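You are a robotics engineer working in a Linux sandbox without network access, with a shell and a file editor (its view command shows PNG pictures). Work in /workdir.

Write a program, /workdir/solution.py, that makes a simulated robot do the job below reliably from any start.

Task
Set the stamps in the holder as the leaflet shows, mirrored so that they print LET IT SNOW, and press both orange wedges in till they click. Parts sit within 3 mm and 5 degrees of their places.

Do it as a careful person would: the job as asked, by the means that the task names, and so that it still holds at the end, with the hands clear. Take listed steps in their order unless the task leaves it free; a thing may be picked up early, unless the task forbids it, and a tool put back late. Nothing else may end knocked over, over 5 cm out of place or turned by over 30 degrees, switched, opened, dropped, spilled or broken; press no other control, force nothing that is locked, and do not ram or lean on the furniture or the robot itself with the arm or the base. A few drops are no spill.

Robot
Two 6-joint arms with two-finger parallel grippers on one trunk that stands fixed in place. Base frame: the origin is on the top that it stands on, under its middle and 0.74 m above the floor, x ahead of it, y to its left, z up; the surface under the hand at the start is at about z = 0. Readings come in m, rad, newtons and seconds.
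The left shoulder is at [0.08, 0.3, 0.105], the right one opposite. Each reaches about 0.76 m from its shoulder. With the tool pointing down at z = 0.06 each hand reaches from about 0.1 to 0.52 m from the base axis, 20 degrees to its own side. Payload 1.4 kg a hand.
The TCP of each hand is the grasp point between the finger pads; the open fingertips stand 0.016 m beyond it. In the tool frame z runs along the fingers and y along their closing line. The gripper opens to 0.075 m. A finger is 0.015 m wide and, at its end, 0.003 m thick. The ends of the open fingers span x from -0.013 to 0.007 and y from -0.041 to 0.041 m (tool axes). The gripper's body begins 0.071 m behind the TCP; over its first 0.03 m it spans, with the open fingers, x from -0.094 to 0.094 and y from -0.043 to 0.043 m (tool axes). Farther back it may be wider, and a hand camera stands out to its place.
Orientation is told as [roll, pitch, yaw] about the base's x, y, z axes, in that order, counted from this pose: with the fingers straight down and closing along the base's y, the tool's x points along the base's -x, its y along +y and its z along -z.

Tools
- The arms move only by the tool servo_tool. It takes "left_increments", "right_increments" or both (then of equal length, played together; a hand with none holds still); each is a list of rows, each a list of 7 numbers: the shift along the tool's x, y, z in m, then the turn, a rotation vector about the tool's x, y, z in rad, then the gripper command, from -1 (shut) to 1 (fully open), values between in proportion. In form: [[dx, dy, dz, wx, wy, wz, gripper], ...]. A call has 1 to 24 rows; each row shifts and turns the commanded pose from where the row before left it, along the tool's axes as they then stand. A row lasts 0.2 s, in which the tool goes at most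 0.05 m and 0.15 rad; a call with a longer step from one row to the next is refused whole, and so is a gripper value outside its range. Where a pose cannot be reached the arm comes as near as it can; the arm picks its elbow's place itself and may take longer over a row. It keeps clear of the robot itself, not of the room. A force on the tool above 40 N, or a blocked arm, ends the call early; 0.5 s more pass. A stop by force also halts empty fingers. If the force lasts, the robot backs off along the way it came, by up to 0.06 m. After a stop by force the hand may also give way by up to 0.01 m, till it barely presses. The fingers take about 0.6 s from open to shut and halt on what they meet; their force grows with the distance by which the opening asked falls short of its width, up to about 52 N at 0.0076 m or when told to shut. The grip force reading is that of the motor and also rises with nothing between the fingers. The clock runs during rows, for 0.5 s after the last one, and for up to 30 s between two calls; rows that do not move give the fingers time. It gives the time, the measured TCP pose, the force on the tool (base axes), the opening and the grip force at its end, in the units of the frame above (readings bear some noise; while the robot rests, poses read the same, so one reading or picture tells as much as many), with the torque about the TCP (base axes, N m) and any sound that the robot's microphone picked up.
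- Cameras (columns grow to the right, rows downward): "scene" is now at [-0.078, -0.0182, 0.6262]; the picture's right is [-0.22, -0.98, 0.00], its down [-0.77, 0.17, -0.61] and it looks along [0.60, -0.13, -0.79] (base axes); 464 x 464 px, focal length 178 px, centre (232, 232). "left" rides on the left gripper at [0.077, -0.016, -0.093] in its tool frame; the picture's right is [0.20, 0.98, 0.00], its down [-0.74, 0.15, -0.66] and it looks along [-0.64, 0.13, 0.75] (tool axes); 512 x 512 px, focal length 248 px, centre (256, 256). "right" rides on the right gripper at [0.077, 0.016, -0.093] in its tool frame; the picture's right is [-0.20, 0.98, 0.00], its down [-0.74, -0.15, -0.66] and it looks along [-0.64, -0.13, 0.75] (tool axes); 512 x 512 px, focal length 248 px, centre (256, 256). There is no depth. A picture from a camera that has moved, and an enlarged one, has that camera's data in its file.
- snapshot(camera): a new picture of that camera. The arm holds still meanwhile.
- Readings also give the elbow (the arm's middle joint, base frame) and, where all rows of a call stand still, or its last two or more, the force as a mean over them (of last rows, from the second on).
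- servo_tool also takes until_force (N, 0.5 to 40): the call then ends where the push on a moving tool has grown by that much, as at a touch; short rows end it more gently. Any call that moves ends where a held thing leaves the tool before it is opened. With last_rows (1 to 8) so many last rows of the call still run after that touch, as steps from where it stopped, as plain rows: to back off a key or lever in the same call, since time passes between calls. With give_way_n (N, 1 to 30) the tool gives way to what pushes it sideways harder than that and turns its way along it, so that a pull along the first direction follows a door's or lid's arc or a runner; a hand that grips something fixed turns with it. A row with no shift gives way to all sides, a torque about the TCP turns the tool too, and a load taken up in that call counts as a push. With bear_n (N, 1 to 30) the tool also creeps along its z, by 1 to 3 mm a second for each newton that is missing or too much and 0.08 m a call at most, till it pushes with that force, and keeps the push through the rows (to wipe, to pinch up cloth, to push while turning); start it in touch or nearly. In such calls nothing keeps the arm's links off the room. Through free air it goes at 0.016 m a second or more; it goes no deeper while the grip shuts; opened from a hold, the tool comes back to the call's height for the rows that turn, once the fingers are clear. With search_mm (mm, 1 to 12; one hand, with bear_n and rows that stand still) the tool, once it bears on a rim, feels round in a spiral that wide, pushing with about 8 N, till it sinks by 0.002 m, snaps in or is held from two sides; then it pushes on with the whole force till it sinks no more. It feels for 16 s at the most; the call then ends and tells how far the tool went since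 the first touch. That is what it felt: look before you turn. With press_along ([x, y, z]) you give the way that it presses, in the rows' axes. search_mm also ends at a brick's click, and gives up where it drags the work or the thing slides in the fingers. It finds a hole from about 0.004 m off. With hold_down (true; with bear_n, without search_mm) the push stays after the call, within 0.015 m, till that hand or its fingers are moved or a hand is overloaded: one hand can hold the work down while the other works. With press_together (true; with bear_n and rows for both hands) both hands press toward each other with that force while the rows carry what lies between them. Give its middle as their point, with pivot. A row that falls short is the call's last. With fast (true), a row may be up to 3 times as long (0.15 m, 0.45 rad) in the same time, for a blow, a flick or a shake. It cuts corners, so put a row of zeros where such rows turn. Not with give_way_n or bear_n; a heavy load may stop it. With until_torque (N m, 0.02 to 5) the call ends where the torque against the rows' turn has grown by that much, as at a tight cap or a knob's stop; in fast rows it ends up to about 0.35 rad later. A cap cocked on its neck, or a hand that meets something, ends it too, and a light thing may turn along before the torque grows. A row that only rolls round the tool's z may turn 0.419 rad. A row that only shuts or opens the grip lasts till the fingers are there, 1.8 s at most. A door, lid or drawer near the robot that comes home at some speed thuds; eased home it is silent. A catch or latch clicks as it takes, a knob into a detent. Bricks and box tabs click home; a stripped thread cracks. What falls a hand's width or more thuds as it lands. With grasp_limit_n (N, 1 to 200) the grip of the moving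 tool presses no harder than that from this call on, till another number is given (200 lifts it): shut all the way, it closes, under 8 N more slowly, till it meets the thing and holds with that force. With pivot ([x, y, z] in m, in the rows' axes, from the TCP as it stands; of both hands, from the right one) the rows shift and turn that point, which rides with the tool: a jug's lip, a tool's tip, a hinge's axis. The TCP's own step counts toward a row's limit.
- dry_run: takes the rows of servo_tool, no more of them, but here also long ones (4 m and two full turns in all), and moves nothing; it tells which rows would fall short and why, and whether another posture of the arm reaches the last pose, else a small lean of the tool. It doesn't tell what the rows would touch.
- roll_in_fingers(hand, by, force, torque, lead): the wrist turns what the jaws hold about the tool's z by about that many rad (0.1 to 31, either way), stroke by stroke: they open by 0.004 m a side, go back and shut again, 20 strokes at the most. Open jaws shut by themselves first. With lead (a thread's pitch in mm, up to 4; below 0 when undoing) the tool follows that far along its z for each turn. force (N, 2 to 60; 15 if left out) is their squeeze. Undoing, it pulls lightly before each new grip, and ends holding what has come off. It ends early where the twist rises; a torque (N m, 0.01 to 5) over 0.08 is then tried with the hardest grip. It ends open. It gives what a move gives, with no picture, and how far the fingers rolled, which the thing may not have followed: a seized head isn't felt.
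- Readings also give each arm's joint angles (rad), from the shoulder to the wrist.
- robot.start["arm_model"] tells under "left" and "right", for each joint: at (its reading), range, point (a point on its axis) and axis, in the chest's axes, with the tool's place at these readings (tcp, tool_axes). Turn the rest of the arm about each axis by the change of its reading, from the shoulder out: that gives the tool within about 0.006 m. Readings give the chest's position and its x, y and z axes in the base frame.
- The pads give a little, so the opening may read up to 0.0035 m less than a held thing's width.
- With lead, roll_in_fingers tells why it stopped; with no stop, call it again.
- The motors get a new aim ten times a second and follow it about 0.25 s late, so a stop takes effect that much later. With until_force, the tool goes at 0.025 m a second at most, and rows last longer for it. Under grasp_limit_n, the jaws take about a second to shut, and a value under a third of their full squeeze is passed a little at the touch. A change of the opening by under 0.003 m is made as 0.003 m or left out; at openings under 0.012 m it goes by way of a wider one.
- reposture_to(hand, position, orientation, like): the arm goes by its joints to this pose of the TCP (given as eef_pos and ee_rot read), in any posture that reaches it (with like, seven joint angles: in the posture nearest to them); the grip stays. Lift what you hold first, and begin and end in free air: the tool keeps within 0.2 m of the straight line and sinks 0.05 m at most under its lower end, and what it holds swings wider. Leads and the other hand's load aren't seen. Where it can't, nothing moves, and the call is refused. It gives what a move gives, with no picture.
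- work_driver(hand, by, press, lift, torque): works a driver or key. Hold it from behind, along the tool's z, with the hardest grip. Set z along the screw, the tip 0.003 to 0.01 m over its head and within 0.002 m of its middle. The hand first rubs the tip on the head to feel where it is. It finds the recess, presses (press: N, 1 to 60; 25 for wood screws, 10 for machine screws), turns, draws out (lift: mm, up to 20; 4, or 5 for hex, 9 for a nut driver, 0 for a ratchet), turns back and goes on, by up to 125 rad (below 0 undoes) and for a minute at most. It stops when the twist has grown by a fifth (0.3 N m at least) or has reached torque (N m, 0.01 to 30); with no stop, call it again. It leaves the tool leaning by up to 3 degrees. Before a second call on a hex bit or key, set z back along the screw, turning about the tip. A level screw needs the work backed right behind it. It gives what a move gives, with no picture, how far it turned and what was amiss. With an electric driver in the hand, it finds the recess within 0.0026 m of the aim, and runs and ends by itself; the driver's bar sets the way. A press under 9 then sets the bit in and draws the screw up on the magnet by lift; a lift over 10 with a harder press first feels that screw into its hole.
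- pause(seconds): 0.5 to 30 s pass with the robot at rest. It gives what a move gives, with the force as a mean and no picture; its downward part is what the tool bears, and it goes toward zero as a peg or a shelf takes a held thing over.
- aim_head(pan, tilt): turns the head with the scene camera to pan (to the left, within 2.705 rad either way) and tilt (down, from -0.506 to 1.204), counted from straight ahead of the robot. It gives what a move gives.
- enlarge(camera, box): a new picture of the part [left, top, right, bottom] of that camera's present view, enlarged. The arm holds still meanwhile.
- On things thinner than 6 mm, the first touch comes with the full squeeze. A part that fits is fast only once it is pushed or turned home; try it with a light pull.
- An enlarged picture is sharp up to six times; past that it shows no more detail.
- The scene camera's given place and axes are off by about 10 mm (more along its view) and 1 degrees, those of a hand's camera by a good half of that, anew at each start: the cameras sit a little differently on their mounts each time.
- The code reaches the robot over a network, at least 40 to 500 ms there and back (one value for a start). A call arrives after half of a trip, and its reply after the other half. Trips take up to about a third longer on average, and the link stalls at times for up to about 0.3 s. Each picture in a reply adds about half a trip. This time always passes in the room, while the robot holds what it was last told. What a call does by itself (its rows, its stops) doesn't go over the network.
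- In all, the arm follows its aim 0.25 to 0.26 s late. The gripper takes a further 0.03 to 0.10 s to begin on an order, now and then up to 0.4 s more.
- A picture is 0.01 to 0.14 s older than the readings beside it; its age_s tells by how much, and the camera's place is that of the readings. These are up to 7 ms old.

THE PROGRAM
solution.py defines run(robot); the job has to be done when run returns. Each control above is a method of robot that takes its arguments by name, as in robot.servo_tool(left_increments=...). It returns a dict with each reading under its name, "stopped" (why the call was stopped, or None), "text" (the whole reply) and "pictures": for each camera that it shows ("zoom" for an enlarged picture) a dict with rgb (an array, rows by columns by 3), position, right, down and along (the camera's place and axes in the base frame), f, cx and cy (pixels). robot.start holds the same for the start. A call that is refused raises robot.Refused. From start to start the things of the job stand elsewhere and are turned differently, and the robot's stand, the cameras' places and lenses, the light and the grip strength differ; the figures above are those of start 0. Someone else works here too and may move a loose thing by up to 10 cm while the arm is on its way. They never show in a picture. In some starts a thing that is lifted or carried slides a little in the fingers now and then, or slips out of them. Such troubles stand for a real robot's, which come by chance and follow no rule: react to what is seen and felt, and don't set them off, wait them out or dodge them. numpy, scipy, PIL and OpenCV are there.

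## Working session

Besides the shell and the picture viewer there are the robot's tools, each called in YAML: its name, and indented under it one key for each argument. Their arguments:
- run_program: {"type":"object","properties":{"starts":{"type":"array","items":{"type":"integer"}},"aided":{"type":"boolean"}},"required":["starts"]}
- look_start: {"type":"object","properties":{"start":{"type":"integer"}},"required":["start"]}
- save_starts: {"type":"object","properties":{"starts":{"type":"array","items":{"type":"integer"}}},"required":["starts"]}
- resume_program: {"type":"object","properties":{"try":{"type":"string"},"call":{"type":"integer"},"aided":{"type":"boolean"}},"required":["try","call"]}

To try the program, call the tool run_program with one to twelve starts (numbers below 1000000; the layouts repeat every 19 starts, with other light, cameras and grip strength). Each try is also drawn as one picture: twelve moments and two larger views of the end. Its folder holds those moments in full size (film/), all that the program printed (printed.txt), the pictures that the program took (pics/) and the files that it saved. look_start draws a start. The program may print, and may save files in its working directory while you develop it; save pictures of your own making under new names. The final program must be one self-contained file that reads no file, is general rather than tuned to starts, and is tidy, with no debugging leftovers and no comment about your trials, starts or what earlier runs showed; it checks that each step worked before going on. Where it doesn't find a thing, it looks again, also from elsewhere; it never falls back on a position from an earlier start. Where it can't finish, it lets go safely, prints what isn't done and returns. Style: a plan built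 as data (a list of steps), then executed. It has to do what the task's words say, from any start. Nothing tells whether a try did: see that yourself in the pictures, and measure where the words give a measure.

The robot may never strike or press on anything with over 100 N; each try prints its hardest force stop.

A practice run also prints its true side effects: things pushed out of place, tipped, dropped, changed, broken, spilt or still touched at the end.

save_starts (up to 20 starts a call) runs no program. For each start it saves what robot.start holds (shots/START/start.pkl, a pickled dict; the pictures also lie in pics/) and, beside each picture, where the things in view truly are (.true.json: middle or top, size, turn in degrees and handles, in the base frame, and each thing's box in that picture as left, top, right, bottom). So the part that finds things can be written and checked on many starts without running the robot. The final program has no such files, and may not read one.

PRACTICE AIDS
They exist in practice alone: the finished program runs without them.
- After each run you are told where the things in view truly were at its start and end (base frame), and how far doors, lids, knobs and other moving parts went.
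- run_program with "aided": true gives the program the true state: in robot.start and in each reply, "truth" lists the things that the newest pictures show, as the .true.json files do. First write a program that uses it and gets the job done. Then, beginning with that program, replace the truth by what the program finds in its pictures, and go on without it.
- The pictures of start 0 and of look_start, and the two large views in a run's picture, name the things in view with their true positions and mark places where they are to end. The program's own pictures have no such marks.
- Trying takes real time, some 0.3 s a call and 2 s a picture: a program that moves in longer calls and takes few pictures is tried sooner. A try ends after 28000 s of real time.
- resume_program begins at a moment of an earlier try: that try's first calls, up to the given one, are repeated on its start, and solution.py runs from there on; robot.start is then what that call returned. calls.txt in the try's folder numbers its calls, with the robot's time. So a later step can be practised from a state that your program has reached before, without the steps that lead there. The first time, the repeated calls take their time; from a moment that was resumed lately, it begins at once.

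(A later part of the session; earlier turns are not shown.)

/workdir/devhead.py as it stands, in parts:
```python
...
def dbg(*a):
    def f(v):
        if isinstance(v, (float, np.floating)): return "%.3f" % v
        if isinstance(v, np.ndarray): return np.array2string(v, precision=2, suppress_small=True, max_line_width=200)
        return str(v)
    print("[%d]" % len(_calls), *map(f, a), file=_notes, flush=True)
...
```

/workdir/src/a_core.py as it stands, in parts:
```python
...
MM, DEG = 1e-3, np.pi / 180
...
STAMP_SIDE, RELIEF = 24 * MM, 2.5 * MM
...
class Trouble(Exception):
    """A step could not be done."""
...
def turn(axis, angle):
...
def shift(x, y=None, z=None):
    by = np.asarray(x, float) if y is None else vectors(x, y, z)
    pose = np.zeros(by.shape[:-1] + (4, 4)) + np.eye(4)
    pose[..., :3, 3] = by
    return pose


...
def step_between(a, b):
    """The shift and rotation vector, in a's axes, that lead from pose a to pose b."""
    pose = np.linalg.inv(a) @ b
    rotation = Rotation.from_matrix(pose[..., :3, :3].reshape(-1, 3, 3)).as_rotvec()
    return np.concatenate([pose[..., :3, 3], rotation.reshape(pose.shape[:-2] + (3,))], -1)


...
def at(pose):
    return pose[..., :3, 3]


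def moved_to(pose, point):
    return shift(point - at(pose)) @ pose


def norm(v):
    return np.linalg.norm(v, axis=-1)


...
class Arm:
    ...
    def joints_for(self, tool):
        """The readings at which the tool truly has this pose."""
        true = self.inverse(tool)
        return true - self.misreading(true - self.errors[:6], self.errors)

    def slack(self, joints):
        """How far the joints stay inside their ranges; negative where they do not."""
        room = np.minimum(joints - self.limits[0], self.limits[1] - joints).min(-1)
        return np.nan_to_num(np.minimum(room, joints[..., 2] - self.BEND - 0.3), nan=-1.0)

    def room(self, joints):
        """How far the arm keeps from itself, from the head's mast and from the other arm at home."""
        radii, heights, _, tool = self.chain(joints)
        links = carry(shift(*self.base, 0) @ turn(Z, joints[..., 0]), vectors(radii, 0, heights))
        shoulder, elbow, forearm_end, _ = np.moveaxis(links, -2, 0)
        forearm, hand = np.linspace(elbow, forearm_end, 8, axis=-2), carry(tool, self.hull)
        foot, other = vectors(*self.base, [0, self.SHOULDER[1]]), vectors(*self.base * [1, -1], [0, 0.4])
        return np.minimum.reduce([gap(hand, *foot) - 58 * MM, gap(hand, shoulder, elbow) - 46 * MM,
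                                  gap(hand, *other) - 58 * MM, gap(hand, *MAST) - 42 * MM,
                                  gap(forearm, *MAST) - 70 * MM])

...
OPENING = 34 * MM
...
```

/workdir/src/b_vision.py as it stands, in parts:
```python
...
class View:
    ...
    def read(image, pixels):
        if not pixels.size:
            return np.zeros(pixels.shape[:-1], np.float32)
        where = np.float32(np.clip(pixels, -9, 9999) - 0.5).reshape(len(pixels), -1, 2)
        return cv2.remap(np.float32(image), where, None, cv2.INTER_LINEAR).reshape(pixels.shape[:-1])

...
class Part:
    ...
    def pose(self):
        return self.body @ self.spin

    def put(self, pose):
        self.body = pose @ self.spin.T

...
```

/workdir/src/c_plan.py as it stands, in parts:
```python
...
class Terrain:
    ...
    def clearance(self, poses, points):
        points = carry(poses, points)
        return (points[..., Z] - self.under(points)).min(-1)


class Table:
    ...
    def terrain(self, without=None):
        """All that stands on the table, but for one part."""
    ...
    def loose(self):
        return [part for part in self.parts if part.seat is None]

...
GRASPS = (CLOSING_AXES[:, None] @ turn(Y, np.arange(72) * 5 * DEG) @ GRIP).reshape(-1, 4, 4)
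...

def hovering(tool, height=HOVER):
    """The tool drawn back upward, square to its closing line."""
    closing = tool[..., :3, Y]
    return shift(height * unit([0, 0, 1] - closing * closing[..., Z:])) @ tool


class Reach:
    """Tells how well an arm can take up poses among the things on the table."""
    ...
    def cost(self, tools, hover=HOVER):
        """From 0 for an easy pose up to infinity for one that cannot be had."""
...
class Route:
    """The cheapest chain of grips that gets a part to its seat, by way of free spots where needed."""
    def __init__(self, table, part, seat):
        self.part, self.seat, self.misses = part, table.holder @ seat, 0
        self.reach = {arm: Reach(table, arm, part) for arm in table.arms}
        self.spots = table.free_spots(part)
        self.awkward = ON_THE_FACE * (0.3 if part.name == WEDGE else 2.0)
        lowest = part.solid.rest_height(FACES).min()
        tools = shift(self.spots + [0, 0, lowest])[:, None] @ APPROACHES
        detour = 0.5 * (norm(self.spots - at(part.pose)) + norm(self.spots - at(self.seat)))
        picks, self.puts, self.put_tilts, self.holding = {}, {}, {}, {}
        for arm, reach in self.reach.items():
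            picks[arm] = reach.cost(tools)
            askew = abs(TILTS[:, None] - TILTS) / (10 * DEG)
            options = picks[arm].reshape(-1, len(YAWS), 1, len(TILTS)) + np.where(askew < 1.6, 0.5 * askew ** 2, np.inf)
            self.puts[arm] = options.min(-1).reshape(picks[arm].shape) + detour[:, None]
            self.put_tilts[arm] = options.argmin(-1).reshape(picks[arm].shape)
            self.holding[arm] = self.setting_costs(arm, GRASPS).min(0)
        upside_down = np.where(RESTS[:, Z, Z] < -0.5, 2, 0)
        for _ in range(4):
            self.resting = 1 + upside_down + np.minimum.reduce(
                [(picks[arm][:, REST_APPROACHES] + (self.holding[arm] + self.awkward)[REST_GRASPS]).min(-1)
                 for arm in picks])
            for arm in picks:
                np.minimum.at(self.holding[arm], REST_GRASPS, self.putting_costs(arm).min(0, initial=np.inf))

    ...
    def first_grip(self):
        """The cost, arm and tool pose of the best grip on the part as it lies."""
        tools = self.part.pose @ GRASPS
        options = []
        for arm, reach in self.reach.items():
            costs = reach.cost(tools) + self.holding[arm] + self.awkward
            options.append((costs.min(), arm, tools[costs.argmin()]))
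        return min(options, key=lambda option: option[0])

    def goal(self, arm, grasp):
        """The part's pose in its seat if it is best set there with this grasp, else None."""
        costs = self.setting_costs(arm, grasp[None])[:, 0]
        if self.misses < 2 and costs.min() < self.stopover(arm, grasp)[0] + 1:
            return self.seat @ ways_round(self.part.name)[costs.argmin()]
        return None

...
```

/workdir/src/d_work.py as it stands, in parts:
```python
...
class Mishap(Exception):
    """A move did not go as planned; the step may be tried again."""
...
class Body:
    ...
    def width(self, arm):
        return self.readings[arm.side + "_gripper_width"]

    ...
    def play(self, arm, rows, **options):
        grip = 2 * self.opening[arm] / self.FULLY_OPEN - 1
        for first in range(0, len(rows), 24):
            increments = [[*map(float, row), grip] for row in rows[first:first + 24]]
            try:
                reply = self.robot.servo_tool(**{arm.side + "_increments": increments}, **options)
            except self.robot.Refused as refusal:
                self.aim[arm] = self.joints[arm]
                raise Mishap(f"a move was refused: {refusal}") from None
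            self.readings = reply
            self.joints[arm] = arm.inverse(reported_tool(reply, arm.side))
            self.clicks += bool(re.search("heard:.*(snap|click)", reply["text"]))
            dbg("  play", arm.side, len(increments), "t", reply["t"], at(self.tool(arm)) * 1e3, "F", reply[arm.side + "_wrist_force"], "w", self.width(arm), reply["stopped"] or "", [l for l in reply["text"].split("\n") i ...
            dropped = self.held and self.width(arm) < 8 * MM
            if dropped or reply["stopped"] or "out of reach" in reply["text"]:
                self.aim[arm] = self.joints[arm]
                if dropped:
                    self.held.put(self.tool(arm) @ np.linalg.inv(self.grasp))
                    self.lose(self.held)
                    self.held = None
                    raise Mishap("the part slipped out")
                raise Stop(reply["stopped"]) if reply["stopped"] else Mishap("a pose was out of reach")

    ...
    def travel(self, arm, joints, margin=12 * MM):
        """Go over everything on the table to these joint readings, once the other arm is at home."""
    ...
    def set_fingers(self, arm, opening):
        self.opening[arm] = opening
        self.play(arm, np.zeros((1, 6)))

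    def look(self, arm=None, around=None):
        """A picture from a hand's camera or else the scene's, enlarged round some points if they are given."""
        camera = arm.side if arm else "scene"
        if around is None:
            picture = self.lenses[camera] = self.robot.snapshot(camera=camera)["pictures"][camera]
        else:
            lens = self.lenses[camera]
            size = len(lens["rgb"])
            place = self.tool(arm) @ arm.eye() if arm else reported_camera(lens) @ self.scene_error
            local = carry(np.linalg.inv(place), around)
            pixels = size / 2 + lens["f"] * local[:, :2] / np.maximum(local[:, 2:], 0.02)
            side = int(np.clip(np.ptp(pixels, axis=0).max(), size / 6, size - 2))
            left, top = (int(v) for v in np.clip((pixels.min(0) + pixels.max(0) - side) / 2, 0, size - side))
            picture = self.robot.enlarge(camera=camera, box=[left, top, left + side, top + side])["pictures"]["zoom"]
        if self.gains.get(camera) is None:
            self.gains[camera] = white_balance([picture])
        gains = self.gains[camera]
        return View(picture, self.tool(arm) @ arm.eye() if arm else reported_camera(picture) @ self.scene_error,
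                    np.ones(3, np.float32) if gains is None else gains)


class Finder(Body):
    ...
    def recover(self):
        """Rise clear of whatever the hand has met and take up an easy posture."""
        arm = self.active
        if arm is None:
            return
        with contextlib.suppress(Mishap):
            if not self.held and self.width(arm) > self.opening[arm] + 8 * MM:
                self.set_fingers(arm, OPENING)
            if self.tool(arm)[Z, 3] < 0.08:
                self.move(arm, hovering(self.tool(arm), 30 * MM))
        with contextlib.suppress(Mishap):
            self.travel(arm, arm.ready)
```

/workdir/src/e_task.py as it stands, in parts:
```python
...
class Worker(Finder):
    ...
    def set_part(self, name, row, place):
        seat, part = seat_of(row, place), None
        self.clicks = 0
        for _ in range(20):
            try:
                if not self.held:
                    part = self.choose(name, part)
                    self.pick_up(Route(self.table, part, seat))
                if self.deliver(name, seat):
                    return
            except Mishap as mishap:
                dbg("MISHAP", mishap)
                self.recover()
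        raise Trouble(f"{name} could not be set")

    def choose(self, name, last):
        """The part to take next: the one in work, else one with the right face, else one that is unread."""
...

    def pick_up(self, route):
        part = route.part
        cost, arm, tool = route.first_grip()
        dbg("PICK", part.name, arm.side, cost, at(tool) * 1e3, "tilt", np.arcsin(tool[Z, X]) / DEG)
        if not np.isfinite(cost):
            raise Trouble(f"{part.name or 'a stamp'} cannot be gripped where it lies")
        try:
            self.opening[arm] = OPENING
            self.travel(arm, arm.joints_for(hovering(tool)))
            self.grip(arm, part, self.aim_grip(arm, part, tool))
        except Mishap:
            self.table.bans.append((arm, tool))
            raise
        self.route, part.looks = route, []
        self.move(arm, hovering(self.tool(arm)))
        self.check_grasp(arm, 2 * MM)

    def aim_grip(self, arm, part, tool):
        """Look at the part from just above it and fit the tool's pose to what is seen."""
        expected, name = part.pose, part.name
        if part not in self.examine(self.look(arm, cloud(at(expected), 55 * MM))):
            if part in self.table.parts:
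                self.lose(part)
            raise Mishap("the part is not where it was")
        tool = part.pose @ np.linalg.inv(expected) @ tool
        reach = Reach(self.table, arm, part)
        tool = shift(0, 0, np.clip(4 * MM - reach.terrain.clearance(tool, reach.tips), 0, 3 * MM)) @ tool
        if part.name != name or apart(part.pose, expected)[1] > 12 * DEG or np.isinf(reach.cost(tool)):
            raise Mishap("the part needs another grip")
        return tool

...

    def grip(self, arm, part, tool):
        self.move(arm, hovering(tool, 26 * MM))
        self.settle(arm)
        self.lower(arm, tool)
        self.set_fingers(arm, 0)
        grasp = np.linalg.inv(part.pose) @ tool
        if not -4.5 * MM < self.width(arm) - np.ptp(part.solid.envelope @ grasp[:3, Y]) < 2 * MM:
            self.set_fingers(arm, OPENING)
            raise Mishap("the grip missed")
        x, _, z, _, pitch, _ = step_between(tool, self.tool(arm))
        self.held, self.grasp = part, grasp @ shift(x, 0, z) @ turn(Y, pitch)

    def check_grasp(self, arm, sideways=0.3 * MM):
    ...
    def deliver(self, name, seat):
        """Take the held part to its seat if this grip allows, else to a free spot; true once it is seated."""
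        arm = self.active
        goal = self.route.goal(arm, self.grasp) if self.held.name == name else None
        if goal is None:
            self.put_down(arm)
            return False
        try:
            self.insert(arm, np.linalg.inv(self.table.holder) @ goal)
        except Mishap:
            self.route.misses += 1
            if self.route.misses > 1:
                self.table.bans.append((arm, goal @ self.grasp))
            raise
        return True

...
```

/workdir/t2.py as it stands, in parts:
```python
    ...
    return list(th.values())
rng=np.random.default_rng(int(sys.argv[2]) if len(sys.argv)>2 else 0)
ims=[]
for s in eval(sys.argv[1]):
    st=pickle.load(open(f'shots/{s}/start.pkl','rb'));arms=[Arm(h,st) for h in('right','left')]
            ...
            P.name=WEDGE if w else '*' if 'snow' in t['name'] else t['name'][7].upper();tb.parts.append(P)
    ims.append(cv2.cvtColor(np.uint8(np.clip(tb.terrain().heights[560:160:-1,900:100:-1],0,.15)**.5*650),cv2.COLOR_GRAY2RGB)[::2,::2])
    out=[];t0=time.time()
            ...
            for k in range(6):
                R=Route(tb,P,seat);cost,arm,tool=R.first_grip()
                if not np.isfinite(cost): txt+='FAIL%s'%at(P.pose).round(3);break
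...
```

```bash
cd /workdir; cat > t21.py <<'EOF'
import sys
s0,name0=int(sys.argv[1]),sys.argv[2]
src=open('t2.py').read().split("    ims.append(cv2")[0].replace("eval(sys.argv[1])","[s0]").replace("int(sys.argv[2]) if len(sys.argv)>2 else 0","0")
exec(src)
P=min([P for P in tb.parts if P.name==name0],key=lambda P:P.pose[0,3]);print(P.pose,tb.board,[(q.name,at(q.pose)) for q in tb.parts if norm(at(q.pose)-at(P.pose))<.12])
for arm in arms:
    r=Reach(tb,arm,P);T=P.pose@GRASPS
    J=arm.joints_for(np.array([T,hovering(T)]));sl=arm.slack(J).min(0)
    for i in np.flatnonzero((sl>-.05)&(T[:,Z,Z]<-.5)&(abs(T[:,Z,Y])<.55)):
        print(arm.side,i,'tilt %.0f slack %.2f tips %.0f bulk %.0f'%(np.arcsin(T[i,Z,X])/DEG,sl[i],r.terrain.clearance(T[i],r.tips)*1e3,r.roomy.clearance(T[i],r.bulk)*1e3),arm.room(J[:,i])*1e3,np.degrees(J[0,i]).round(),r.cost(T[i]))
EOF
python3 t21.py 15 E
```

```text
15 holder [-12.4  -13.82   4.99 -10.05  -6.06  -8.61]
[[-0.16 -0.99  0.    0.12]
 [ 0.99 -0.16  0.   -0.25]
 [ 0.    0.    1.    0.01]
 [ 0.    0.    0.    1.  ]] [[ 0.17 -0.47]
 [ 0.5  -0.47]
 [ 0.5   0.2 ]
 [ 0.17  0.2 ]] [('E', array([ 0.12, -0.25,  0.01])), ('I', array([ 0.2 , -0.18,  0.02]))]
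right 1 tilt 5 slack -0.01 tips 12 bulk 27 [-51.24 -50.18] [  86.  -60.  157.   82.   95. -104.] inf
right 2 tilt 10 slack -0.03 tips 11 bulk 24 [-54.1 -54.1] [107. -60. 159.  82. 100. -82.] inf
right 3 tilt 15 slack -0.05 tips 10 bulk 20 [-53.08 -53.08] [125. -55. 160.  82. 104. -63.] inf
right 5 tilt 25 slack -0.04 tips 8 bulk 14 [-50.25 -50.25] [148. -41. 162.  79. 106. -38.] inf
right 6 tilt 30 slack -0.01 tips 6 bulk 10 [-52.87 -52.87] [154. -32. 163.  76. 107. -31.] inf
right 7 tilt 35 slack 0.03 tips 3 bulk 6 [-53.82 -53.82] [159. -23. 163.  72. 107. -25.] inf
right 8 tilt 40 slack 0.07 tips 0 bulk -2 [-53.02 -53.02] [162. -14. 162.  69. 107. -21.] inf
right 9 tilt 45 slack 0.12 tips -2 bulk -12 [-51.64 -51.64] [165.  -4. 162.  65. 107. -18.] inf
right 10 tilt 50 slack 0.12 tips -5 bulk -22 [-50.42 -50.42] [166.   5. 161.  63. 107. -15.] inf
right 11 tilt 55 slack 0.09 tips -8 bulk -40 [-51.14 -51.14] [168.  14. 159.  60. 107. -13.] inf
right 12 tilt 60 slack 0.08 tips -11 bulk -50 [-52.01 -52.01] [169.  23. 157.  59. 108. -11.] inf
right 72 tilt -0 slack 0.26 tips 14 bulk 33 [-12.42   2.65] [ 28. -32. 149.  63.  90.  19.] inf
right 73 tilt 5 slack 0.25 tips 12 bulk 31 [-10.46   3.48] [ 26. -26. 147.  63.  88.  17.] inf
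right 74 tilt 10 slack 0.23 tips 11 bulk 27 [-6.72  2.4 ] [ 25. -19. 145.  64.  87.  15.] inf
right 75 tilt 15 slack 0.22 tips 10 bulk 19 [-5.71  2.14] [ 23. -13. 143.  65.  86.  14.] inf
right 76 tilt 20 slack 0.20 tips 9 bulk 10 [-5.22  2.52] [ 22.  -7. 141.  66.  85.  12.] inf
right 77 tilt 25 slack 0.18 tips 8 bulk 3 [-3.51  3.36] [ 21.  -1. 139.  67.  85.  11.] inf
right 78 tilt 30 slack 0.16 tips 7 bulk -6 [-0.93  4.51] [ 21.   5. 136.  68.  84.  10.] inf
right 79 tilt 35 slack 0.13 tips 6 bulk -15 [2.16 5.83] [ 20.  11. 134.  70.  84.   9.] inf
right 80 tilt 40 slack 0.11 tips 5 bulk -25 [5.45 7.23] [ 19.  17. 132.  72.  83.   8.] inf
right 81 tilt 45 slack 0.08 tips 4 bulk -35 [8.73 8.6 ] [ 19.  22. 129.  74.  83.   7.] inf
right 82 tilt 50 slack 0.06 tips 3 bulk -44 [11.83  9.9 ] [ 19.  28. 127.  76.  83.   6.] inf
right 83 tilt 55 slack 0.03 tips 2 bulk -53 [14.66 11.07] [ 18.  33. 125.  78.  82.   5.] inf
right 84 tilt 60 slack 0.00 tips 1 bulk -73 [17.13 12.09] [ 18.  38. 123.  80.  82.   5.] inf
right 137 tilt -35 slack 0.01 tips 10 bulk 21 [-34.9  -34.51] [ 95. -62. 158.  81. 125.  85.] inf
right 138 tilt -30 slack 0.14 tips 11 bulk 23 [-30.   -28.79] [ 74. -65. 157.  74. 117.  62.] inf
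right 139 tilt -25 slack 0.21 tips 11 bulk 24 [-24.61 -22.52] [ 59. -63. 157.  70. 109.  47.] inf
right 140 tilt -20 slack 0.24 tips 12 bulk 33 [-18.98 -16.14] [ 48. -58. 156.  67. 102.  37.] inf
right 141 tilt -15 slack 0.26 tips 12 bulk 39 [-16.31  -9.9 ] [ 40. -52. 154.  65.  98.  31.] inf
right 142 tilt -10 slack 0.26 tips 13 bulk 40 [-17.6   -5.29] [ 35. -46. 153.  64.  94.  26.] inf
right 143 tilt -5 slack 0.26 tips 13 bulk 41 [-15.9   -0.48] [ 31. -39. 151.  63.  92.  22.] inf
right 144 tilt -0 slack 0.22 tips 14 bulk 29 [-20.12 -20.19] [ 60. -36. 151.  65.  90. -39.] inf
right 145 tilt 5 slack 0.22 tips 12 bulk 27 [-16.13 -16.72] [ 64. -30. 150.  65.  93. -35.] inf
right 146 tilt 10 slack 0.22 tips 11 bulk 24 [-11.25 -13.64] [ 68. -24. 148.  65.  95. -31.] inf
right 147 tilt 15 slack 0.21 tips 10 bulk 20 [-12.69 -10.4 ] [ 71. -18. 147.  65.  97. -27.] inf
right 148 tilt 20 slack 0.20 tips 9 bulk 17 [-17.17  -9.1 ] [ 73. -12. 145.  65.  99. -25.] inf
right 149 tilt 25 slack 0.19 tips 8 bulk 14 [-19.62 -11.  ] [ 75.  -5. 143.  66. 100. -22.] inf
right 150 tilt 30 slack 0.18 tips 6 bulk 10 [-19.81 -11.73] [ 77.   1. 141.  67. 101. -20.] inf
right 151 tilt 35 slack 0.16 tips 3 bulk 6 [-17.96 -11.48] [ 78.   7. 139.  68. 102. -18.] inf
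right 152 tilt 40 slack 0.14 tips 0 bulk 2 [-14.67 -10.45] [ 79.  13. 137.  69. 103. -16.] inf
right 153 tilt 45 slack 0.12 tips -2 bulk -8 [-10.57  -8.85] [ 80.  18. 135.  71. 104. -14.] inf
right 154 tilt 50 slack 0.10 tips -5 bulk -18 [-6.1  -6.87] [ 80.  24. 133.  72. 104. -12.] inf
right 155 tilt 55 slack 0.08 tips -8 bulk -28 [-1.55 -4.65] [ 81.  30. 131.  74. 105. -11.] inf
right 156 tilt 60 slack 0.06 tips -11 bulk -38 [ 2.89 -2.28] [ 81.  35. 129.  76. 105.  -9.] inf
right 209 tilt -35 slack -0.04 tips 10 bulk 21 [-35.44 -41.11] [ -12.  -41.  155.   81.   58. -115.] inf
right 210 tilt -30 slack 0.03 tips 11 bulk 23 [-36.54 -38.85] [   0.  -47.  155.   77.   60. -100.] inf
right 211 tilt -25 slack 0.10 tips 11 bulk 24 [-36.5  -35.87] [ 13. -50. 154.  74.  65. -86.] inf
right 212 tilt -20 slack 0.15 tips 12 bulk 26 [-35.13 -33.86] [ 26. -51. 154.  71.  71. -72.] inf
right 213 tilt -15 slack 0.19 tips 12 bulk 27 [-32.44 -31.23] [ 37. -49. 154.  69.  77. -61.] inf
right 214 tilt -10 slack 0.21 tips 13 bulk 28 [-28.68 -27.9 ] [ 46. -46. 153.  67.  82. -52.] inf
right 215 tilt -5 slack 0.22 tips 13 bulk 29 [-24.12 -24.17] [ 54. -41. 152.  66.  87. -45.] inf
right 216 tilt -0 slack 0.08 tips 14 bulk 29 [-36.31 -37.89] [  6. -49. 155.  75.  90.  87.] inf
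right 217 tilt 5 slack 0.09 tips 12 bulk 27 [-36.64 -37.41] [ -7. -48. 155.  74.  85.  74.] inf
right 218 tilt 10 slack 0.10 tips 11 bulk 24 [-35.3  -37.36] [-17. -44. 156.  73.  81.  63.] inf
right 219 tilt 15 slack 0.10 tips 10 bulk 20 [-32.82 -36.11] [-26. -39. 156.  72.  78.  54.] inf
right 220 tilt 20 slack 0.11 tips 9 bulk 17 [-32.   -36.08] [-33. -33. 157.  70.  75.  46.] inf
right 221 tilt 25 slack 0.12 tips 8 bulk 14 [-31.99 -34.44] [-38. -26. 156.  69.  73.  40.] inf
right 222 tilt 30 slack 0.13 tips 7 bulk 10 [-34.05 -32.14] [-43. -19. 156.  68.  72.  34.] inf
right 223 tilt 35 slack 0.15 tips 6 bulk 1 [-36.28 -32.1 ] [-46. -11. 155.  66.  71.  30.] inf
right 224 tilt 40 slack 0.16 tips 5 bulk -10 [-37.02 -33.92] [-48.  -4. 154.  65.  70.  26.] inf
right 225 tilt 45 slack 0.18 tips 4 bulk -20 [-36.31 -34.84] [-50.   4. 153.  64.  69.  23.] inf
right 226 tilt 50 slack 0.19 tips 3 bulk -30 [-34.5  -34.17] [-52.  11. 152.  64.  68.  20.] inf
right 227 tilt 55 slack 0.21 tips 2 bulk -40 [-32.02 -33.87] [-53.  19. 150.  63.  67.  17.] inf
right 228 tilt 60 slack 0.22 tips 1 bulk -50 [-29.26 -32.5 ] [-54.  26. 148.  64.  67.  14.] inf
right 286 tilt -10 slack 0.04 tips 13 bulk 28 [-31.57 -33.84] [ 31. -46. 153.  77.  99. 112.] inf
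right 287 tilt -5 slack 0.06 tips 13 bulk 29 [-34.15 -36.  ] [ 19. -49. 154.  76.  95. 100.] inf
left 277 tilt -55 slack 1.21 tips 8 bulk -13 [-3.32 -3.32] [-84.  30. 106. -12.  88.  -2.] inf
left 278 tilt -50 slack 1.11 tips 9 bulk 1 [-11.62 -11.62] [-84.  32.  99.  -2.  88.  -2.] inf
left 279 tilt -45 slack 0.98 tips 9 bulk 13 [-19.19 -19.19] [-84.  34.  92.   8.  88.  -2.] inf
left 280 tilt -40 slack 0.82 tips 10 bulk 19 [-25.55 -25.55] [-84.  37.  84.  18.  88.  -2.] inf
left 281 tilt -35 slack 0.64 tips 10 bulk 21 [-31.7 -31.7] [-84.  41.  75.  29.  88.  -2.] inf
left 282 tilt -30 slack 0.42 tips 11 bulk 23 [-35.84 -35.84] [-84.  47.  64.  40.  89.  -2.] inf
left 283 tilt -25 slack 0.11 tips 11 bulk 24 [-36.47 -36.47] [-84.  53.  50.  52.  89.  -2.] inf
```

```bash
cd /workdir; sed -i 's/gap(hand, \*other) - 58 \* MM/gap(hand, *other) - 48 * MM/' src/a_core.py; cat > t22.py <<'EOF'
exec(open('t21.py').read().split("for arm in arms:")[0])
for arm in arms:
  r=Reach(tb,arm,P)
  for d in range(-40,41,10):
    row=[]
    for dx,dz in ((0,0),(0,-4),(7,0),(-7,0),(7,-4),(-7,-4)):
        T=moved_to(turn(Z,d*DEG)@P.pose,at(P.pose))@GRASPS@shift(dx*MM,0,dz*MM)
        J=arm.joints_for(np.array([T,hovering(T)]));sl=arm.slack(J).min(0)
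        ok=(sl>.03)&(T[:,Z,Z]<-.55)&(abs(T[:,Z,Y])<.55);T=T[ok];J=J[:,ok]
        if not len(T): continue
        v=np.minimum(r.roomy.clearance(T,r.bulk),arm.room(J).min(0))-(r.terrain.clearance(T,r.tips)<0)
        row.append('%5.0f(%3.0f)'%(v.max()*1e3,np.arcsin(T[v.argmax(),Z,X])/DEG))
    print(arm.side,d,*row)
EOF
python3 t22.py 15 E | tail -18; python3 t22.py 11 '*' | tail -18
```

```text
right -40     4( 35)     5( 35)    -1( 40)     4( 30)     2( 40)     7( 30)
right -30     9( 30)    10( 30)     6( 35)    11( 30)     8( 35)    14( 30)
right -20    12( 25)    13( 25)    11( 30)    12( 20)    12( 30)    13( 20)
right -10     4( 20)     5( 25)     4( 20)     5( 15)     5( 20)     6( 25)
right 0    -4( 25)    -1( 30)    -3( 30)    -2( 25)    -2( 30)    -1( 25)
right 10    -6( 30)    -5( 30)    -9( 30)    -7( 25)    -7( 30)    -4( 30)
right 20   -11( 30)    -8( 30)   -13( 30)    -9( 30)   -11( 30)    -6( 30)
right 30   -11( 30)    -9( 30)   -13( 45)    -9( 30)   -12( 45)    -6( 30)
right 40    -6( 40)    -3( 40)    -7( 40)    -2( 35)    -5( 40)     0( 35)
left -40     5(-45)     8(-45)     7(-40)     8(-45)    10(-40)    11(-45)
left -30     5(-45)     8(-45)     2(-40)     2(-45)     4(-40)     5(-45)
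left -20     2(-45)     5(-45)     7(-45)     7(-50)     9(-45)     9(-50)
left -10     1(-50)     4(-50)     1(-45)     1(-50)     3(-45)     4(-50)
left 0    -2(-50)     1(-50)    -4(-50)    -5(-50)    -1(-50)    -3(-50)
left 10    -7(-50)    -5(-50)   -10(-45)    -7(-55)    -2(-50)    -5(-55)
left 20   -12(-30)   -10(-55)   -12(-25)    -9(-55)   -12(-25)    -7(-55)
left 30     7(-40)     6(-40)    -2(-40)    10(-45)     2(-40)    13(-45)
left 40     9(-40)    11(-40)    13(-40)    10(-45)    16(-40)    13(-45)
right -40    11( 35)    13( 40)     8( 40)    17( 35)    11( 40)    18( 35)
right -30    14( 30)    15( 30)    13( 35)    15( 25)    14( 35)    16( 25)
right -20    10( 40)    11( 40)     8( 40)    10( 35)     9( 40)    11( 35)
right -10     7( 40)     8( 40)     5( 45)     7( 35)     6( 40)     9( 40)
right 0     4( 40)     5( 40)     1( 40)     6( 40)     3( 40)     8( 40)
right 10     2( 40)     4( 40)    -1( 40)     1( 35)     0( 40)     3( 35)
right 20     1( 40)     3( 40)    -2( 40)     0( 35)    -0( 40)     2( 35)
right 30     2( 40)     3( 40)    -2( 40)     1( 40)     0( 40)     3( 40)
right 40     5( 40)     7( 40)     3( 45)     8( 35)     5( 45)     9( 35)
left -40   -20(-45)   -19(-40)   -19(-40)   -21(-45)   -20(-40)   -19(-45)
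left -30   -28(-55)   -28(-50)   -27(-50)   -30(-55)   -27(-45)   -28(-55)
left -20   -41(-45)   -40(-55)   -39(-55)   -37(-45)   -37(-55)   -39(-45)
left -10   -13(-55)     4(-50)    -4(-50)    -7(-55)    -1(-50)    -4(-55)
left 0    -4(-50)    -2(-50)    -4(-50)    -6(-50)    -1(-50)    -4(-55)
left 10    -9(-50)    -7(-50)    -6(-50)    -7(-55)    -4(-50)    -4(-55)
left 20   -11(-40)   -10(-55)   -12(-50)   -11(-55)   -11(-50)   -10(-40)
left 30   -12(-45)   -11(-45)   -12(-45)   -12(-50)   -11(-40)   -12(-45)
left 40   -15(-55)   -16(-55)   -16(-50)   -15(-40)   -15(-50)   -15(-55)
```

```bash
cd /workdir; python3 - <<'EOF'
def sub(f,a,b):
    s=open(f).read(); assert s.count(a)==1,(f,a,s.count(a)); open(f,'w').write(s.replace(a,b))
A='src/a_core.py';B='src/b_vision.py';C='src/c_plan.py';D='src/d_work.py';E='src/e_task.py'
sub(A,'''def norm(v):''','''def swivelled(pose, angle):
    return moved_to(turn(Z, angle) @ pose, at(pose))


def norm(v):''')
sub(C,'''def hovering(tool''','''def opening_for(skew):
    """How wide the fingers open for a part that lies askew between them."""
    return OPENING + STAMP_SIDE * (np.cos(skew) + abs(np.sin(skew)) - 1)


def hovering(tool''')
sub(C,"        self.part, self.seat, self.misses = part, table.holder @ seat, 0\n","        self.table, self.part, self.seat = table, part, table.holder @ seat\n        self.tries = 2\n")
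sub(C,'''        """The cost, arm and tool pose of the best grip on the part as it lies."""
        tools = self.part.pose @ GRASPS
        options = []
        for arm, reach in self.reach.items():
            costs = reach.cost(tools) + self.holding[arm] + self.awkward
            options.append((costs.min(), arm, tools[costs.argmin()]))
        return min(options, key=lambda option: option[0])
''','''        """The cost, arm, tool pose and skew of the best grip on the part as it lies; askew only at need."""
        options = []
        for skew in np.array([0, -12, 12, -24, 24, -36, 36]) * DEG:
            tools = swivelled(self.part.pose, skew) @ GRASPS
            for arm in self.reach:
                reach = Reach(self.table, arm, self.part, opening_for(skew))
                costs = reach.cost(tools) + self.holding[arm] + self.awkward + (2 + abs(skew)) * (skew != 0)
                options.append((costs.min(), arm, tools[costs.argmin()], skew))
        return min(options, key=lambda option: option[0])
''')
sub(C,"if self.misses < 2 and","if self.tries > 0 and")
sub(D,'''    def look(self, arm=None''','''    def release(self, arm):
        self.set_fingers(arm, min(self.width(arm) + 11 * MM, self.FULLY_OPEN))

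    def look(self, arm=None''')
sub(D,'''                self.set_fingers(arm, OPENING)
            if self.tool''','''                self.release(arm)
            if self.tool''')
sub(E,'''                    part = self.choose(name, part)
                    self.pick_up(Route(self.table, part, seat))
''','''                    part = self.choose(name, part)
                    self.pick_up(part, seat)
''')
sub(E,'''    def pick_up(self, route):
        part = route.part
        cost, arm, tool = route.first_grip()
        dbg("PICK", part.name, arm.side, cost, at(tool) * 1e3, "tilt", np.arcsin(tool[Z, X]) / DEG)
        if not np.isfinite(cost):
            raise Trouble(f"{part.name or 'a stamp'} cannot be gripped where it lies")
        try:
            self.opening[arm] = OPENING
            self.travel(arm, arm.joints_for(hovering(tool)))
            self.grip(arm, part, self.aim_grip(arm, part, tool))
        except Mishap:
            self.table.bans.append((arm, tool))
            raise
        self.route, part.looks = route, []
''','''    def pick_up(self, wanted, seat):
        """Pick up the wanted part or, if it is hemmed in, a neighbour."""
        by_distance = sorted((norm(at(part.pose) - at(wanted.pose)), i) for i, part in enumerate(self.table.loose()))
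        for part in [self.table.loose()[i] for distance, i in by_distance if distance < 70 * MM]:
            self.route = Route(self.table, part, seat)
            cost, arm, tool, skew = self.route.first_grip()
            dbg("PICK", part.name, arm.side, cost, at(tool) * 1e3, "tilt", np.arcsin(tool[Z, X]) / DEG, "skew", skew / DEG)
            if np.isfinite(cost):
                break
        else:
            raise Trouble(f"{wanted.name or 'a stamp'} cannot be gripped where it lies")
        try:
            self.opening[arm] = opening_for(skew)
            self.travel(arm, arm.joints_for(hovering(tool)))
            self.grip(arm, part, self.aim_grip(arm, part, tool), skew)
        except Mishap:
            self.table.bans.append((arm, tool))
            raise
        if skew:
            self.route.tries = 0
        part.looks = []
''')
sub(E,"        reach = Reach(self.table, arm, part)\n","        reach = Reach(self.table, arm, part, self.opening[arm])\n")
sub(E,'''    def grip(self, arm, part, tool):
''','''    def grip(self, arm, part, tool, skew):
        """Shut the fingers on the part; their opening tells whether they hold it, and how far it is still askew."""
''')
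sub(E,'''        grasp = np.linalg.inv(part.pose) @ tool
        if not -4.5 * MM < self.width(arm) - np.ptp(part.solid.envelope @ grasp[:3, Y]) < 2 * MM:
            self.set_fingers(arm, OPENING)
            raise Mishap("the grip missed")
        x, _, z, _, pitch, _ = step_between(tool, self.tool(arm))
        self.held, self.grasp = part, grasp @ shift(x, 0, z) @ turn(Y, pitch)
''','''        grasps = np.linalg.inv(swivelled(part.pose, skew * np.linspace(0, 1, 7))) @ tool
        misfits = abs(np.ptp(grasps[:, :3, Y] @ part.solid.envelope.T, axis=1) - self.width(arm) - 1.2 * MM)
        if misfits.min() > 3.3 * MM:
            self.set_fingers(arm, max(opening_for(skew), self.width(arm) + 6 * MM))
            raise Mishap("the grip missed")
        x, _, z, _, pitch, _ = step_between(tool, self.tool(arm))
        self.held, self.grasp = part, grasps[misfits.argmin()] @ shift(x, 0, z) @ turn(Y, pitch)
''')
sub(E,'''            self.route.misses += 1
            if self.route.misses > 1:
''','''            self.route.tries -= 1
            if self.route.tries == 0:
''')
sub(E,'''        self.held = None
        self.set_fingers(arm, OPENING)
''','''        self.held = None
        self.release(arm)
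''')
sub('t2.py',"cost,arm,tool=R.first_grip()","cost,arm,tool,skew=R.first_grip();R.tries*=skew==0;P.put(swivelled(P.pose,skew));txt+='~%d'%(skew/DEG) if skew else ''")
EOF
python3 t2.py "[15,11]" | grep -v holder; python3 mk.py
```

```text
    L:r-5>-5(0.0) E:~-24r+30>30,r>(3.8) T:l-25>-25(0.8) *:r+5>5(0.0) I:r>(0.0) T:r>(0.0) w:r-15>-15,r+35>-45,r>(3.5) *:r-5>-5(0.0) S:l>,r>(1.2) N:r>(0.0) O:r>(0.0) W:r>,r>(1.1) *:r>(0.0) w:r-25>-25,l-45>35,r>(3.6) 37s
    L:l-25>-25(0.8) E:l-14>10,r>(1.1) T:l-20>-20,r>(1.3) *:l-25>-25(0.8) I:r-5>-5(0.0) T:r>,r-5>-5(1.2) w:l>,l-45>35,r-10>-10(3.5) *:l>,r>(1.2) S:l>,r>(1.2) N:r>(0.0) O:r>(0.0) W:r-15>-15(0.3) *:r+40>35,r-5>-5(3.0) w:l-20>-20,l+35>-45,r-5>-5(3.5) 48s
```

run_program:
  starts: [121,110,106,118,109,111]

```text
start 121: the program ran to its end; ended at 886 s after 485 calls; force stops 0; side effects: none; picture: runs/021_start121/film.png
truly, at the start (base frame, m): letter l stamp middle [0.363, 0.058, 0.021], turned -21.0 degrees; letter e stamp middle [0.279, -0.354, 0.021], turned -159.0 degrees; letter t stamp middle [0.398, -0.554, 0.021], turned -27.0 degrees; snowflake peg stamp middle [0.289, -0.074, 0.021], turned 111.0 degrees; letter i stamp middle [0.151, -0.422, 0.012], turned -62.0 degrees; letter t stamp middle [0.334, -0.067, 0.021], turned 138.0 degrees; snowflake peg stamp middle [0.203, 0.067, 0.021], turned -39.0 degrees; letter s stamp middle [0.409, 0.013, 0.021], turned 115.0 degrees; letter n stamp middle [0.359, -0.491, 0.021], turned -107.0 degrees; letter o stamp middle [0.243, 0.009, 0.021], turned 93.0 degrees; letter w stamp middle [0.412, -0.429, 0.021], turned 62.0 degrees; snowflake peg stamp middle [0.181, -0.356, 0.021], turned -139.0 degrees; locking wedge middle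 [0.379, -0.191, 0.017], turned -16.0 degrees; locking wedge middle [0.405, -0.357, 0.017], turned -26.0 degrees; snowflake t-shirt middle [0.283, 0.279, 0.032], its own corners (two of the hem, then the upper outer ends) [[0.204, 0.275, 0.001], [0.276, 0.283, 0.001], [0.332, 0.181, 0.001], [0.228, 0.356, 0.001]], the middle of its top edge [0.367, 0.256, 0.005], 20% lying open; stamp holder middle [0.305, -0.22, 0.018], turned -90.0 degrees
truly, at the end (base frame, m): letter l stamp middle [0.328, -0.29, 0.03], turned -90.0 degrees; letter e stamp middle [0.328, -0.266, 0.03], turned -90.0 degrees; letter t stamp middle [0.328, -0.17, 0.03], turned -90.0 degrees; snowflake peg stamp middle [0.328, -0.218, 0.03], turned -90.0 degrees; letter i stamp middle [0.328, -0.194, 0.03], turned -90.0 degrees; letter t stamp middle [0.328, -0.242, 0.03], turned -90.0 degrees; snowflake peg stamp middle [0.282, -0.17, 0.03], turned 90.0 degrees; letter s stamp middle [0.282, -0.266, 0.03], turned -90.0 degrees; letter n stamp middle [0.282, -0.242, 0.03], turned 90.0 degrees; letter o stamp middle [0.282, -0.218, 0.03], turned 90.0 degrees; letter w stamp middle [0.282, -0.194, 0.03], turned -90.0 degrees; snowflake peg stamp middle [0.282, -0.29, 0.03], turned -90.0 degrees; locking wedge middle [0.328, -0.147, 0.029], turned -90.0 degrees; locking wedge middle [0.282, -0.147, 0.029], turned 89.0 degrees
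Done: both rows are set and both wedges have clicked.

start 110: the program ran to its end; ended at 995 s after 572 calls; force stops 0; side effects: none; picture: runs/021_start110/film.png
truly, at the start (base frame, m): letter l stamp middle [0.328, 0.032, 0.021], turned -90.0 degrees; letter e stamp middle [0.124, -0.248, 0.013], turned 9.0 degrees; letter t stamp middle [0.395, -0.4, 0.021], turned 119.0 degrees; snowflake peg stamp middle [0.184, 0.109, 0.021], turned -69.0 degrees; letter i stamp middle [0.204, -0.183, 0.021], turned -142.0 degrees; letter t stamp middle [0.367, 0.099, 0.021], turned 4.0 degrees; snowflake peg stamp middle [0.278, 0.093, 0.021], turned 177.0 degrees; letter s stamp middle [0.407, 0.204, 0.021], turned -76.0 degrees; letter n stamp middle [0.453, -0.346, 0.021], turned -65.0 degrees; letter o stamp middle [0.177, 0.048, 0.021], turned 172.0 degrees; letter w stamp middle [0.392, -0.112, 0.021], turned 10.0 degrees; snowflake peg stamp middle [0.201, -0.456, 0.021], turned -44.0 degrees; locking wedge middle [0.488, -0.071, 0.017], turned -10.0 degrees; locking wedge middle [0.459, -0.218, 0.017], turned -26.0 degrees; snowflake t-shirt middle [0.283, 0.379, 0.032], its own corners (two of the hem, then the upper outer ends) [[0.204, 0.375, 0.001], [0.276, 0.383, 0.001], [0.332, 0.281, 0.001], [0.228, 0.456, 0.001]], the middle of its top edge [0.367, 0.356, 0.005], 20% lying open; green project board middle [0.345, -0.12, 0.004], turned -90.0 degrees
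truly, at the end (base frame, m): letter l stamp middle [0.328, -0.19, 0.03], turned -90.0 degrees; letter e stamp middle [0.328, -0.166, 0.03], turned -90.0 degrees; letter t stamp middle [0.329, -0.07, 0.03], turned -90.0 degrees; snowflake peg stamp middle [0.282, -0.19, 0.03], turned -90.0 degrees; letter i stamp middle [0.328, -0.094, 0.03], turned -90.0 degrees; letter t stamp middle [0.328, -0.142, 0.03], turned -90.0 degrees; snowflake peg stamp middle [0.328, -0.118, 0.03], turned 90.0 degrees; letter s stamp middle [0.282, -0.166, 0.03], turned -90.0 degrees; letter n stamp middle [0.282, -0.142, 0.03], turned 90.0 degrees; letter o stamp middle [0.282, -0.118, 0.03], turned 90.0 degrees; letter w stamp middle [0.282, -0.093, 0.03], turned -91.0 degrees; snowflake peg stamp middle [0.282, -0.069, 0.03], turned 90.0 degrees; locking wedge middle [0.282, -0.047, 0.029], turned -89.0 degrees; locking wedge middle [0.328, -0.047, 0.029], turned -90.0 degrees
Done: both rows are set and both wedges have clicked.

start 106: the program ran to its end; ended at 1734 s after 728 calls; force stops 0; side effects: none; picture: runs/021_start106/film.png
truly, at the start (base frame, m): letter l stamp middle [0.375, 0.269, 0.021], turned -97.0 degrees; letter e stamp middle [0.11, -0.043, 0.017], turned -76.0 degrees; letter t stamp middle [0.322, -0.278, 0.021], turned 62.0 degrees; snowflake peg stamp middle [0.195, 0.344, 0.021], turned 9.0 degrees; letter i stamp middle [0.022, -0.151, 0.013], turned -1.0 degrees; letter t stamp middle [0.438, 0.16, 0.021], turned 127.0 degrees; snowflake peg stamp middle [0.241, 0.291, 0.021], turned -45.0 degrees; letter s stamp middle [0.319, 0.251, 0.021], turned 178.0 degrees; letter n stamp middle [0.398, -0.192, 0.021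], turned -178.0 degrees; letter o stamp middle [0.178, -0.1, 0.021], turned 7.0 degrees; letter w stamp middle [0.429, -0.092, 0.021], turned -167.0 degrees; snowflake peg stamp middle [0.144, -0.309, 0.021], turned 62.0 degrees; locking wedge middle [0.435, 0.046, 0.017], turned 12.0 degrees; locking wedge middle [0.349, 0.022, 0.017], turned -147.0 degrees; snowflake t-shirt middle [0.233, 0.529, 0.032], its own corners (two of the hem, then the upper outer ends) [[0.154, 0.525, 0.001], [0.226, 0.533, 0.001], [0.282, 0.431, 0.001], [0.178, 0.606, 0.001]], the middle of its top edge [0.317, 0.506, 0.005], 20% lying open; greeting leaflet middle [0.577, 0.044, 0.133], turned -92.0 degrees
truly, at the end (base frame, m): letter l stamp middle [0.278, -0.04, 0.03], turned -90.0 degrees; letter e stamp middle [0.278, -0.016, 0.03], turned -90.0 degrees; letter t stamp middle [0.278, 0.08, 0.03], turned -90.0 degrees; snowflake peg stamp middle [0.232, -0.04, 0.03], turned 90.0 degrees; letter i stamp middle [0.278, 0.056, 0.03], turned -90.0 degrees; letter t stamp middle [0.278, 0.008, 0.03], turned -90.0 degrees; snowflake peg stamp middle [0.278, 0.032, 0.03], turned 90.0 degrees; letter s stamp middle [0.232, -0.016, 0.03], turned -90.0 degrees; letter n stamp middle [0.232, 0.008, 0.03], turned -90.0 degrees; letter o stamp middle [0.232, 0.033, 0.03], turned 90.0 degrees; letter w stamp middle [0.232, 0.057, 0.03], turned -90.0 degrees; snowflake peg stamp middle [0.144, -0.309, 0.021], turned 62.0 degrees; locking wedge middle [0.435, 0.045, 0.017], turned 12.0 degrees; locking wedge middle [0.278, 0.102, 0.029], turned -90.0 degrees; snowflake t-shirt middle [0.233, 0.529, 0.032], its own corners (two of the hem, then the upper outer ends) [[0.154, 0.525, 0.001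], [0.226, 0.533, 0.001], [0.282, 0.431, 0.001], [0.178, 0.606, 0.001]], the middle of its top edge [0.317, 0.506, 0.005], 20% lying open
Stopped: * was not found. Not done: set * in row 2; set wedge in row 2; press the wedge of row 2 home; check both rows; withdraw the hands

start 118: the program ran to its end; ended at 1127 s after 570 calls; force stops 0; side effects: none; picture: runs/021_start118/film.png
truly, at the start (base frame, m): letter l stamp middle [0.328, -0.168, 0.021], turned -90.0 degrees; letter e stamp middle [0.225, -0.543, 0.021], turned -36.0 degrees; letter t stamp middle [0.403, -0.637, 0.021], turned 98.0 degrees; snowflake peg stamp middle [0.212, -0.044, 0.021], turned -137.0 degrees; letter i stamp middle [0.07, -0.424, 0.013], turned -3.0 degrees; letter t stamp middle [0.449, -0.107, 0.021], turned 143.0 degrees; snowflake peg stamp middle [0.279, -0.007, 0.021], turned -85.0 degrees; letter s stamp middle [0.391, 0.046, 0.012], turned -107.0 degrees; letter n stamp middle [0.453, -0.562, 0.021], turned -70.0 degrees; letter o stamp middle [0.156, -0.142, 0.012], turned -121.0 degrees; letter w stamp middle [0.36, -0.489, 0.021], turned 114.0 degrees; snowflake peg stamp middle [0.14, -0.429, 0.013], turned 62.0 degrees; locking wedge middle [0.367, -0.111, 0.017], turned -89.0 degrees; locking wedge middle [0.476, -0.385, 0.017], turned -104.0 degrees; snowflake t-shirt middle [0.283, 0.179, 0.032], its own corners (two of the hem, then the upper outer ends) [[0.204, 0.175, 0.001], [0.276, 0.183, 0.001], [0.332, 0.081, 0.001], [0.228, 0.256, 0.001]], the middle of its top edge [0.367, 0.156, 0.005], 20% lying open; stamp holder middle [0.305, -0.32, 0.018], turned -90.0 degrees
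truly, at the end (base frame, m): letter l stamp middle [0.328, -0.39, 0.03], turned -90.0 degrees; letter e stamp middle [0.328, -0.366, 0.03], turned -90.0 degrees; letter t stamp middle [0.328, -0.27, 0.03], turned -90.0 degrees; snowflake peg stamp middle [0.282, -0.39, 0.03], turned -90.0 degrees; letter i stamp middle [0.328, -0.294, 0.03], turned 90.0 degrees; letter t stamp middle [0.327, -0.342, 0.03], turned -90.0 degrees; snowflake peg stamp middle [0.282, -0.27, 0.03], turned -90.0 degrees; letter s stamp middle [0.282, -0.366, 0.03], turned -90.0 degrees; letter n stamp middle [0.282, -0.342, 0.03], turned 90.0 degrees; letter o stamp middle [0.282, -0.318, 0.03], turned -90.0 degrees; letter w stamp middle [0.282, -0.294, 0.03], turned -90.0 degrees; snowflake peg stamp middle [0.328, -0.318, 0.03], turned -90.0 degrees; locking wedge middle [0.282, -0.248, 0.029], turned -91.0 degrees; locking wedge middle [0.328, -0.248, 0.029], turned 91.0 degrees
Done: both rows are set and both wedges have clicked.

start 109: the program ran to its end; ended at 879 s after 483 calls; force stops 0; side effects: none; picture: runs/021_start109/film.png
truly, at the start (base frame, m): letter l stamp middle [0.278, -0.018, 0.021], turned -90.0 degrees; letter t stamp middle [0.382, -0.448, 0.021], turned 178.0 degrees; snowflake peg stamp middle [0.169, 0.103, 0.021], turned 53.0 degrees; letter t stamp middle [0.417, -0.109, 0.021], turned -127.0 degrees; snowflake peg stamp middle [0.08, 0.051, 0.013], turned 53.0 degrees; letter s stamp middle [0.344, 0.098, 0.021], turned -132.0 degrees; letter n stamp middle [0.401, -0.394, 0.021], turned 148.0 degrees; letter o stamp middle [0.16, 0.052, 0.021], turned -33.0 degrees; letter w stamp middle [0.364, -0.29, 0.021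], turned 137.0 degrees; snowflake peg stamp middle [0.234, -0.344, 0.021], turned 152.0 degrees; locking wedge middle [0.346, -0.106, 0.017], turned -101.0 degrees; locking wedge middle [0.318, -0.018, 0.017], turned -10.0 degrees; snowflake t-shirt middle [0.233, 0.329, 0.032], its own corners (two of the hem, then the upper outer ends) [[0.154, 0.325, 0.001], [0.226, 0.333, 0.001], [0.282, 0.231, 0.001], [0.178, 0.406, 0.001]], the middle of its top edge [0.317, 0.306, 0.005], 20% lying open; green project board middle [0.295, -0.17, 0.004], turned -90.0 degrees; greeting leaflet middle [0.57, -0.17, 0.133], turned -90.0 degrees; stamp holder middle [0.255, -0.17, 0.018], turned -90.0 degrees
truly, at the end (base frame, m): letter l stamp middle [0.278, -0.24, 0.03], turned -90.0 degrees; letter e stamp middle [0.278, -0.216, 0.03], turned -90.0 degrees; letter t stamp middle [0.278, -0.12, 0.03], turned -90.0 degrees; snowflake peg stamp middle [0.232, -0.12, 0.03], turned 90.0 degrees; letter i stamp middle [0.278, -0.144, 0.03], turned 90.0 degrees; letter t stamp middle [0.278, -0.192, 0.03], turned -90.0 degrees; snowflake peg stamp middle [0.232, -0.24, 0.03], turned 90.0 degrees; letter s stamp middle [0.232, -0.216, 0.03], turned -90.0 degrees; letter n stamp middle [0.232, -0.192, 0.03], turned -90.0 degrees; letter o stamp middle [0.232, -0.168, 0.03], turned -90.0 degrees; letter w stamp middle [0.232, -0.144, 0.03], turned -90.0 degrees; snowflake peg stamp middle [0.278, -0.168, 0.03], turned -90.0 degrees; locking wedge middle [0.278, -0.097, 0.029], turned -91.0 degrees; locking wedge middle [0.232, -0.098, 0.029], turned -89.0 degrees; snowflake t-shirt middle [0.233, 0.329, 0.032], its own corners (two of the hem, then the upper outer ends) [[0.154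, 0.325, 0.001], [0.226, 0.333, 0.001], [0.282, 0.231, 0.001], [0.178, 0.406, 0.001]], the middle of its top edge [0.317, 0.306, 0.005], 20% lying open
Done: both rows are set and both wedges have clicked.

start 111: the program ran to its end; ended at 1083 s after 607 calls; force stops 0; side effects: none; picture: runs/021_start111/film.png
truly, at the start (base frame, m): letter l stamp middle [0.43, 0.104, 0.021], turned -8.0 degrees; letter e stamp middle [0.178, -0.298, 0.021], turned 111.0 degrees; letter t stamp middle [0.42, -0.412, 0.021], turned 162.0 degrees; snowflake peg stamp middle [0.232, 0.086, 0.021], turned -53.0 degrees; letter t stamp middle [0.486, 0.012, 0.021], turned -166.0 degrees; snowflake peg stamp middle [0.142, 0.189, 0.012], turned -91.0 degrees; letter s stamp middle [0.379, 0.171, 0.021], turned 121.0 degrees; letter n stamp middle [0.334, -0.449, 0.021], turned -129.0 degrees; letter o stamp middle [0.283, 0.014, 0.021], turned -131.0 degrees; letter w stamp middle [0.367, -0.283, 0.021], turned 18.0 degrees; snowflake peg stamp middle [0.163, -0.17, 0.018], turned 55.0 degrees; locking wedge middle [0.447, -0.277, 0.017], turned -126.0 degrees; locking wedge middle [0.501, -0.154, 0.017], turned 177.0 degrees; snowflake t-shirt middle [0.283, 0.379, 0.032], its own corners (two of the hem, then the upper outer ends) [[0.204, 0.375, 0.001], [0.276, 0.383, 0.001], [0.332, 0.281, 0.001], [0.228, 0.456, 0.001]], the middle of its top edge [0.367, 0.356, 0.005], 20% lying open; green project board middle [0.345, -0.12, 0.004], turned -90.0 degrees; stamp holder middle [0.305, -0.12, 0.018], turned -90.0 degrees
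truly, at the end (base frame, m): letter l stamp middle [0.328, -0.19, 0.03], turned -90.0 degrees; letter e stamp middle [0.328, -0.166, 0.03], turned -90.0 degrees; letter t stamp middle [0.328, -0.07, 0.03], turned -90.0 degrees; snowflake peg stamp middle [0.282, -0.19, 0.03], turned -90.0 degrees; letter i stamp middle [0.328, -0.094, 0.03], turned -90.0 degrees; letter t stamp middle [0.328, -0.142, 0.03], turned -90.0 degrees; snowflake peg stamp middle [0.282, -0.07, 0.03], turned 90.0 degrees; letter s stamp middle [0.282, -0.166, 0.03], turned -90.0 degrees; letter n stamp middle [0.282, -0.142, 0.03], turned 90.0 degrees; letter o stamp middle [0.282, -0.118, 0.03], turned -90.0 degrees; letter w stamp middle [0.282, -0.094, 0.03], turned -90.0 degrees; snowflake peg stamp middle [0.328, -0.118, 0.03], turned -90.0 degrees; locking wedge middle [0.282, -0.048, 0.029], turned -90.0 degrees; locking wedge middle [0.328, -0.048, 0.029], turned -91.0 degrees
Done: both rows are set and both wedges have clicked.
```

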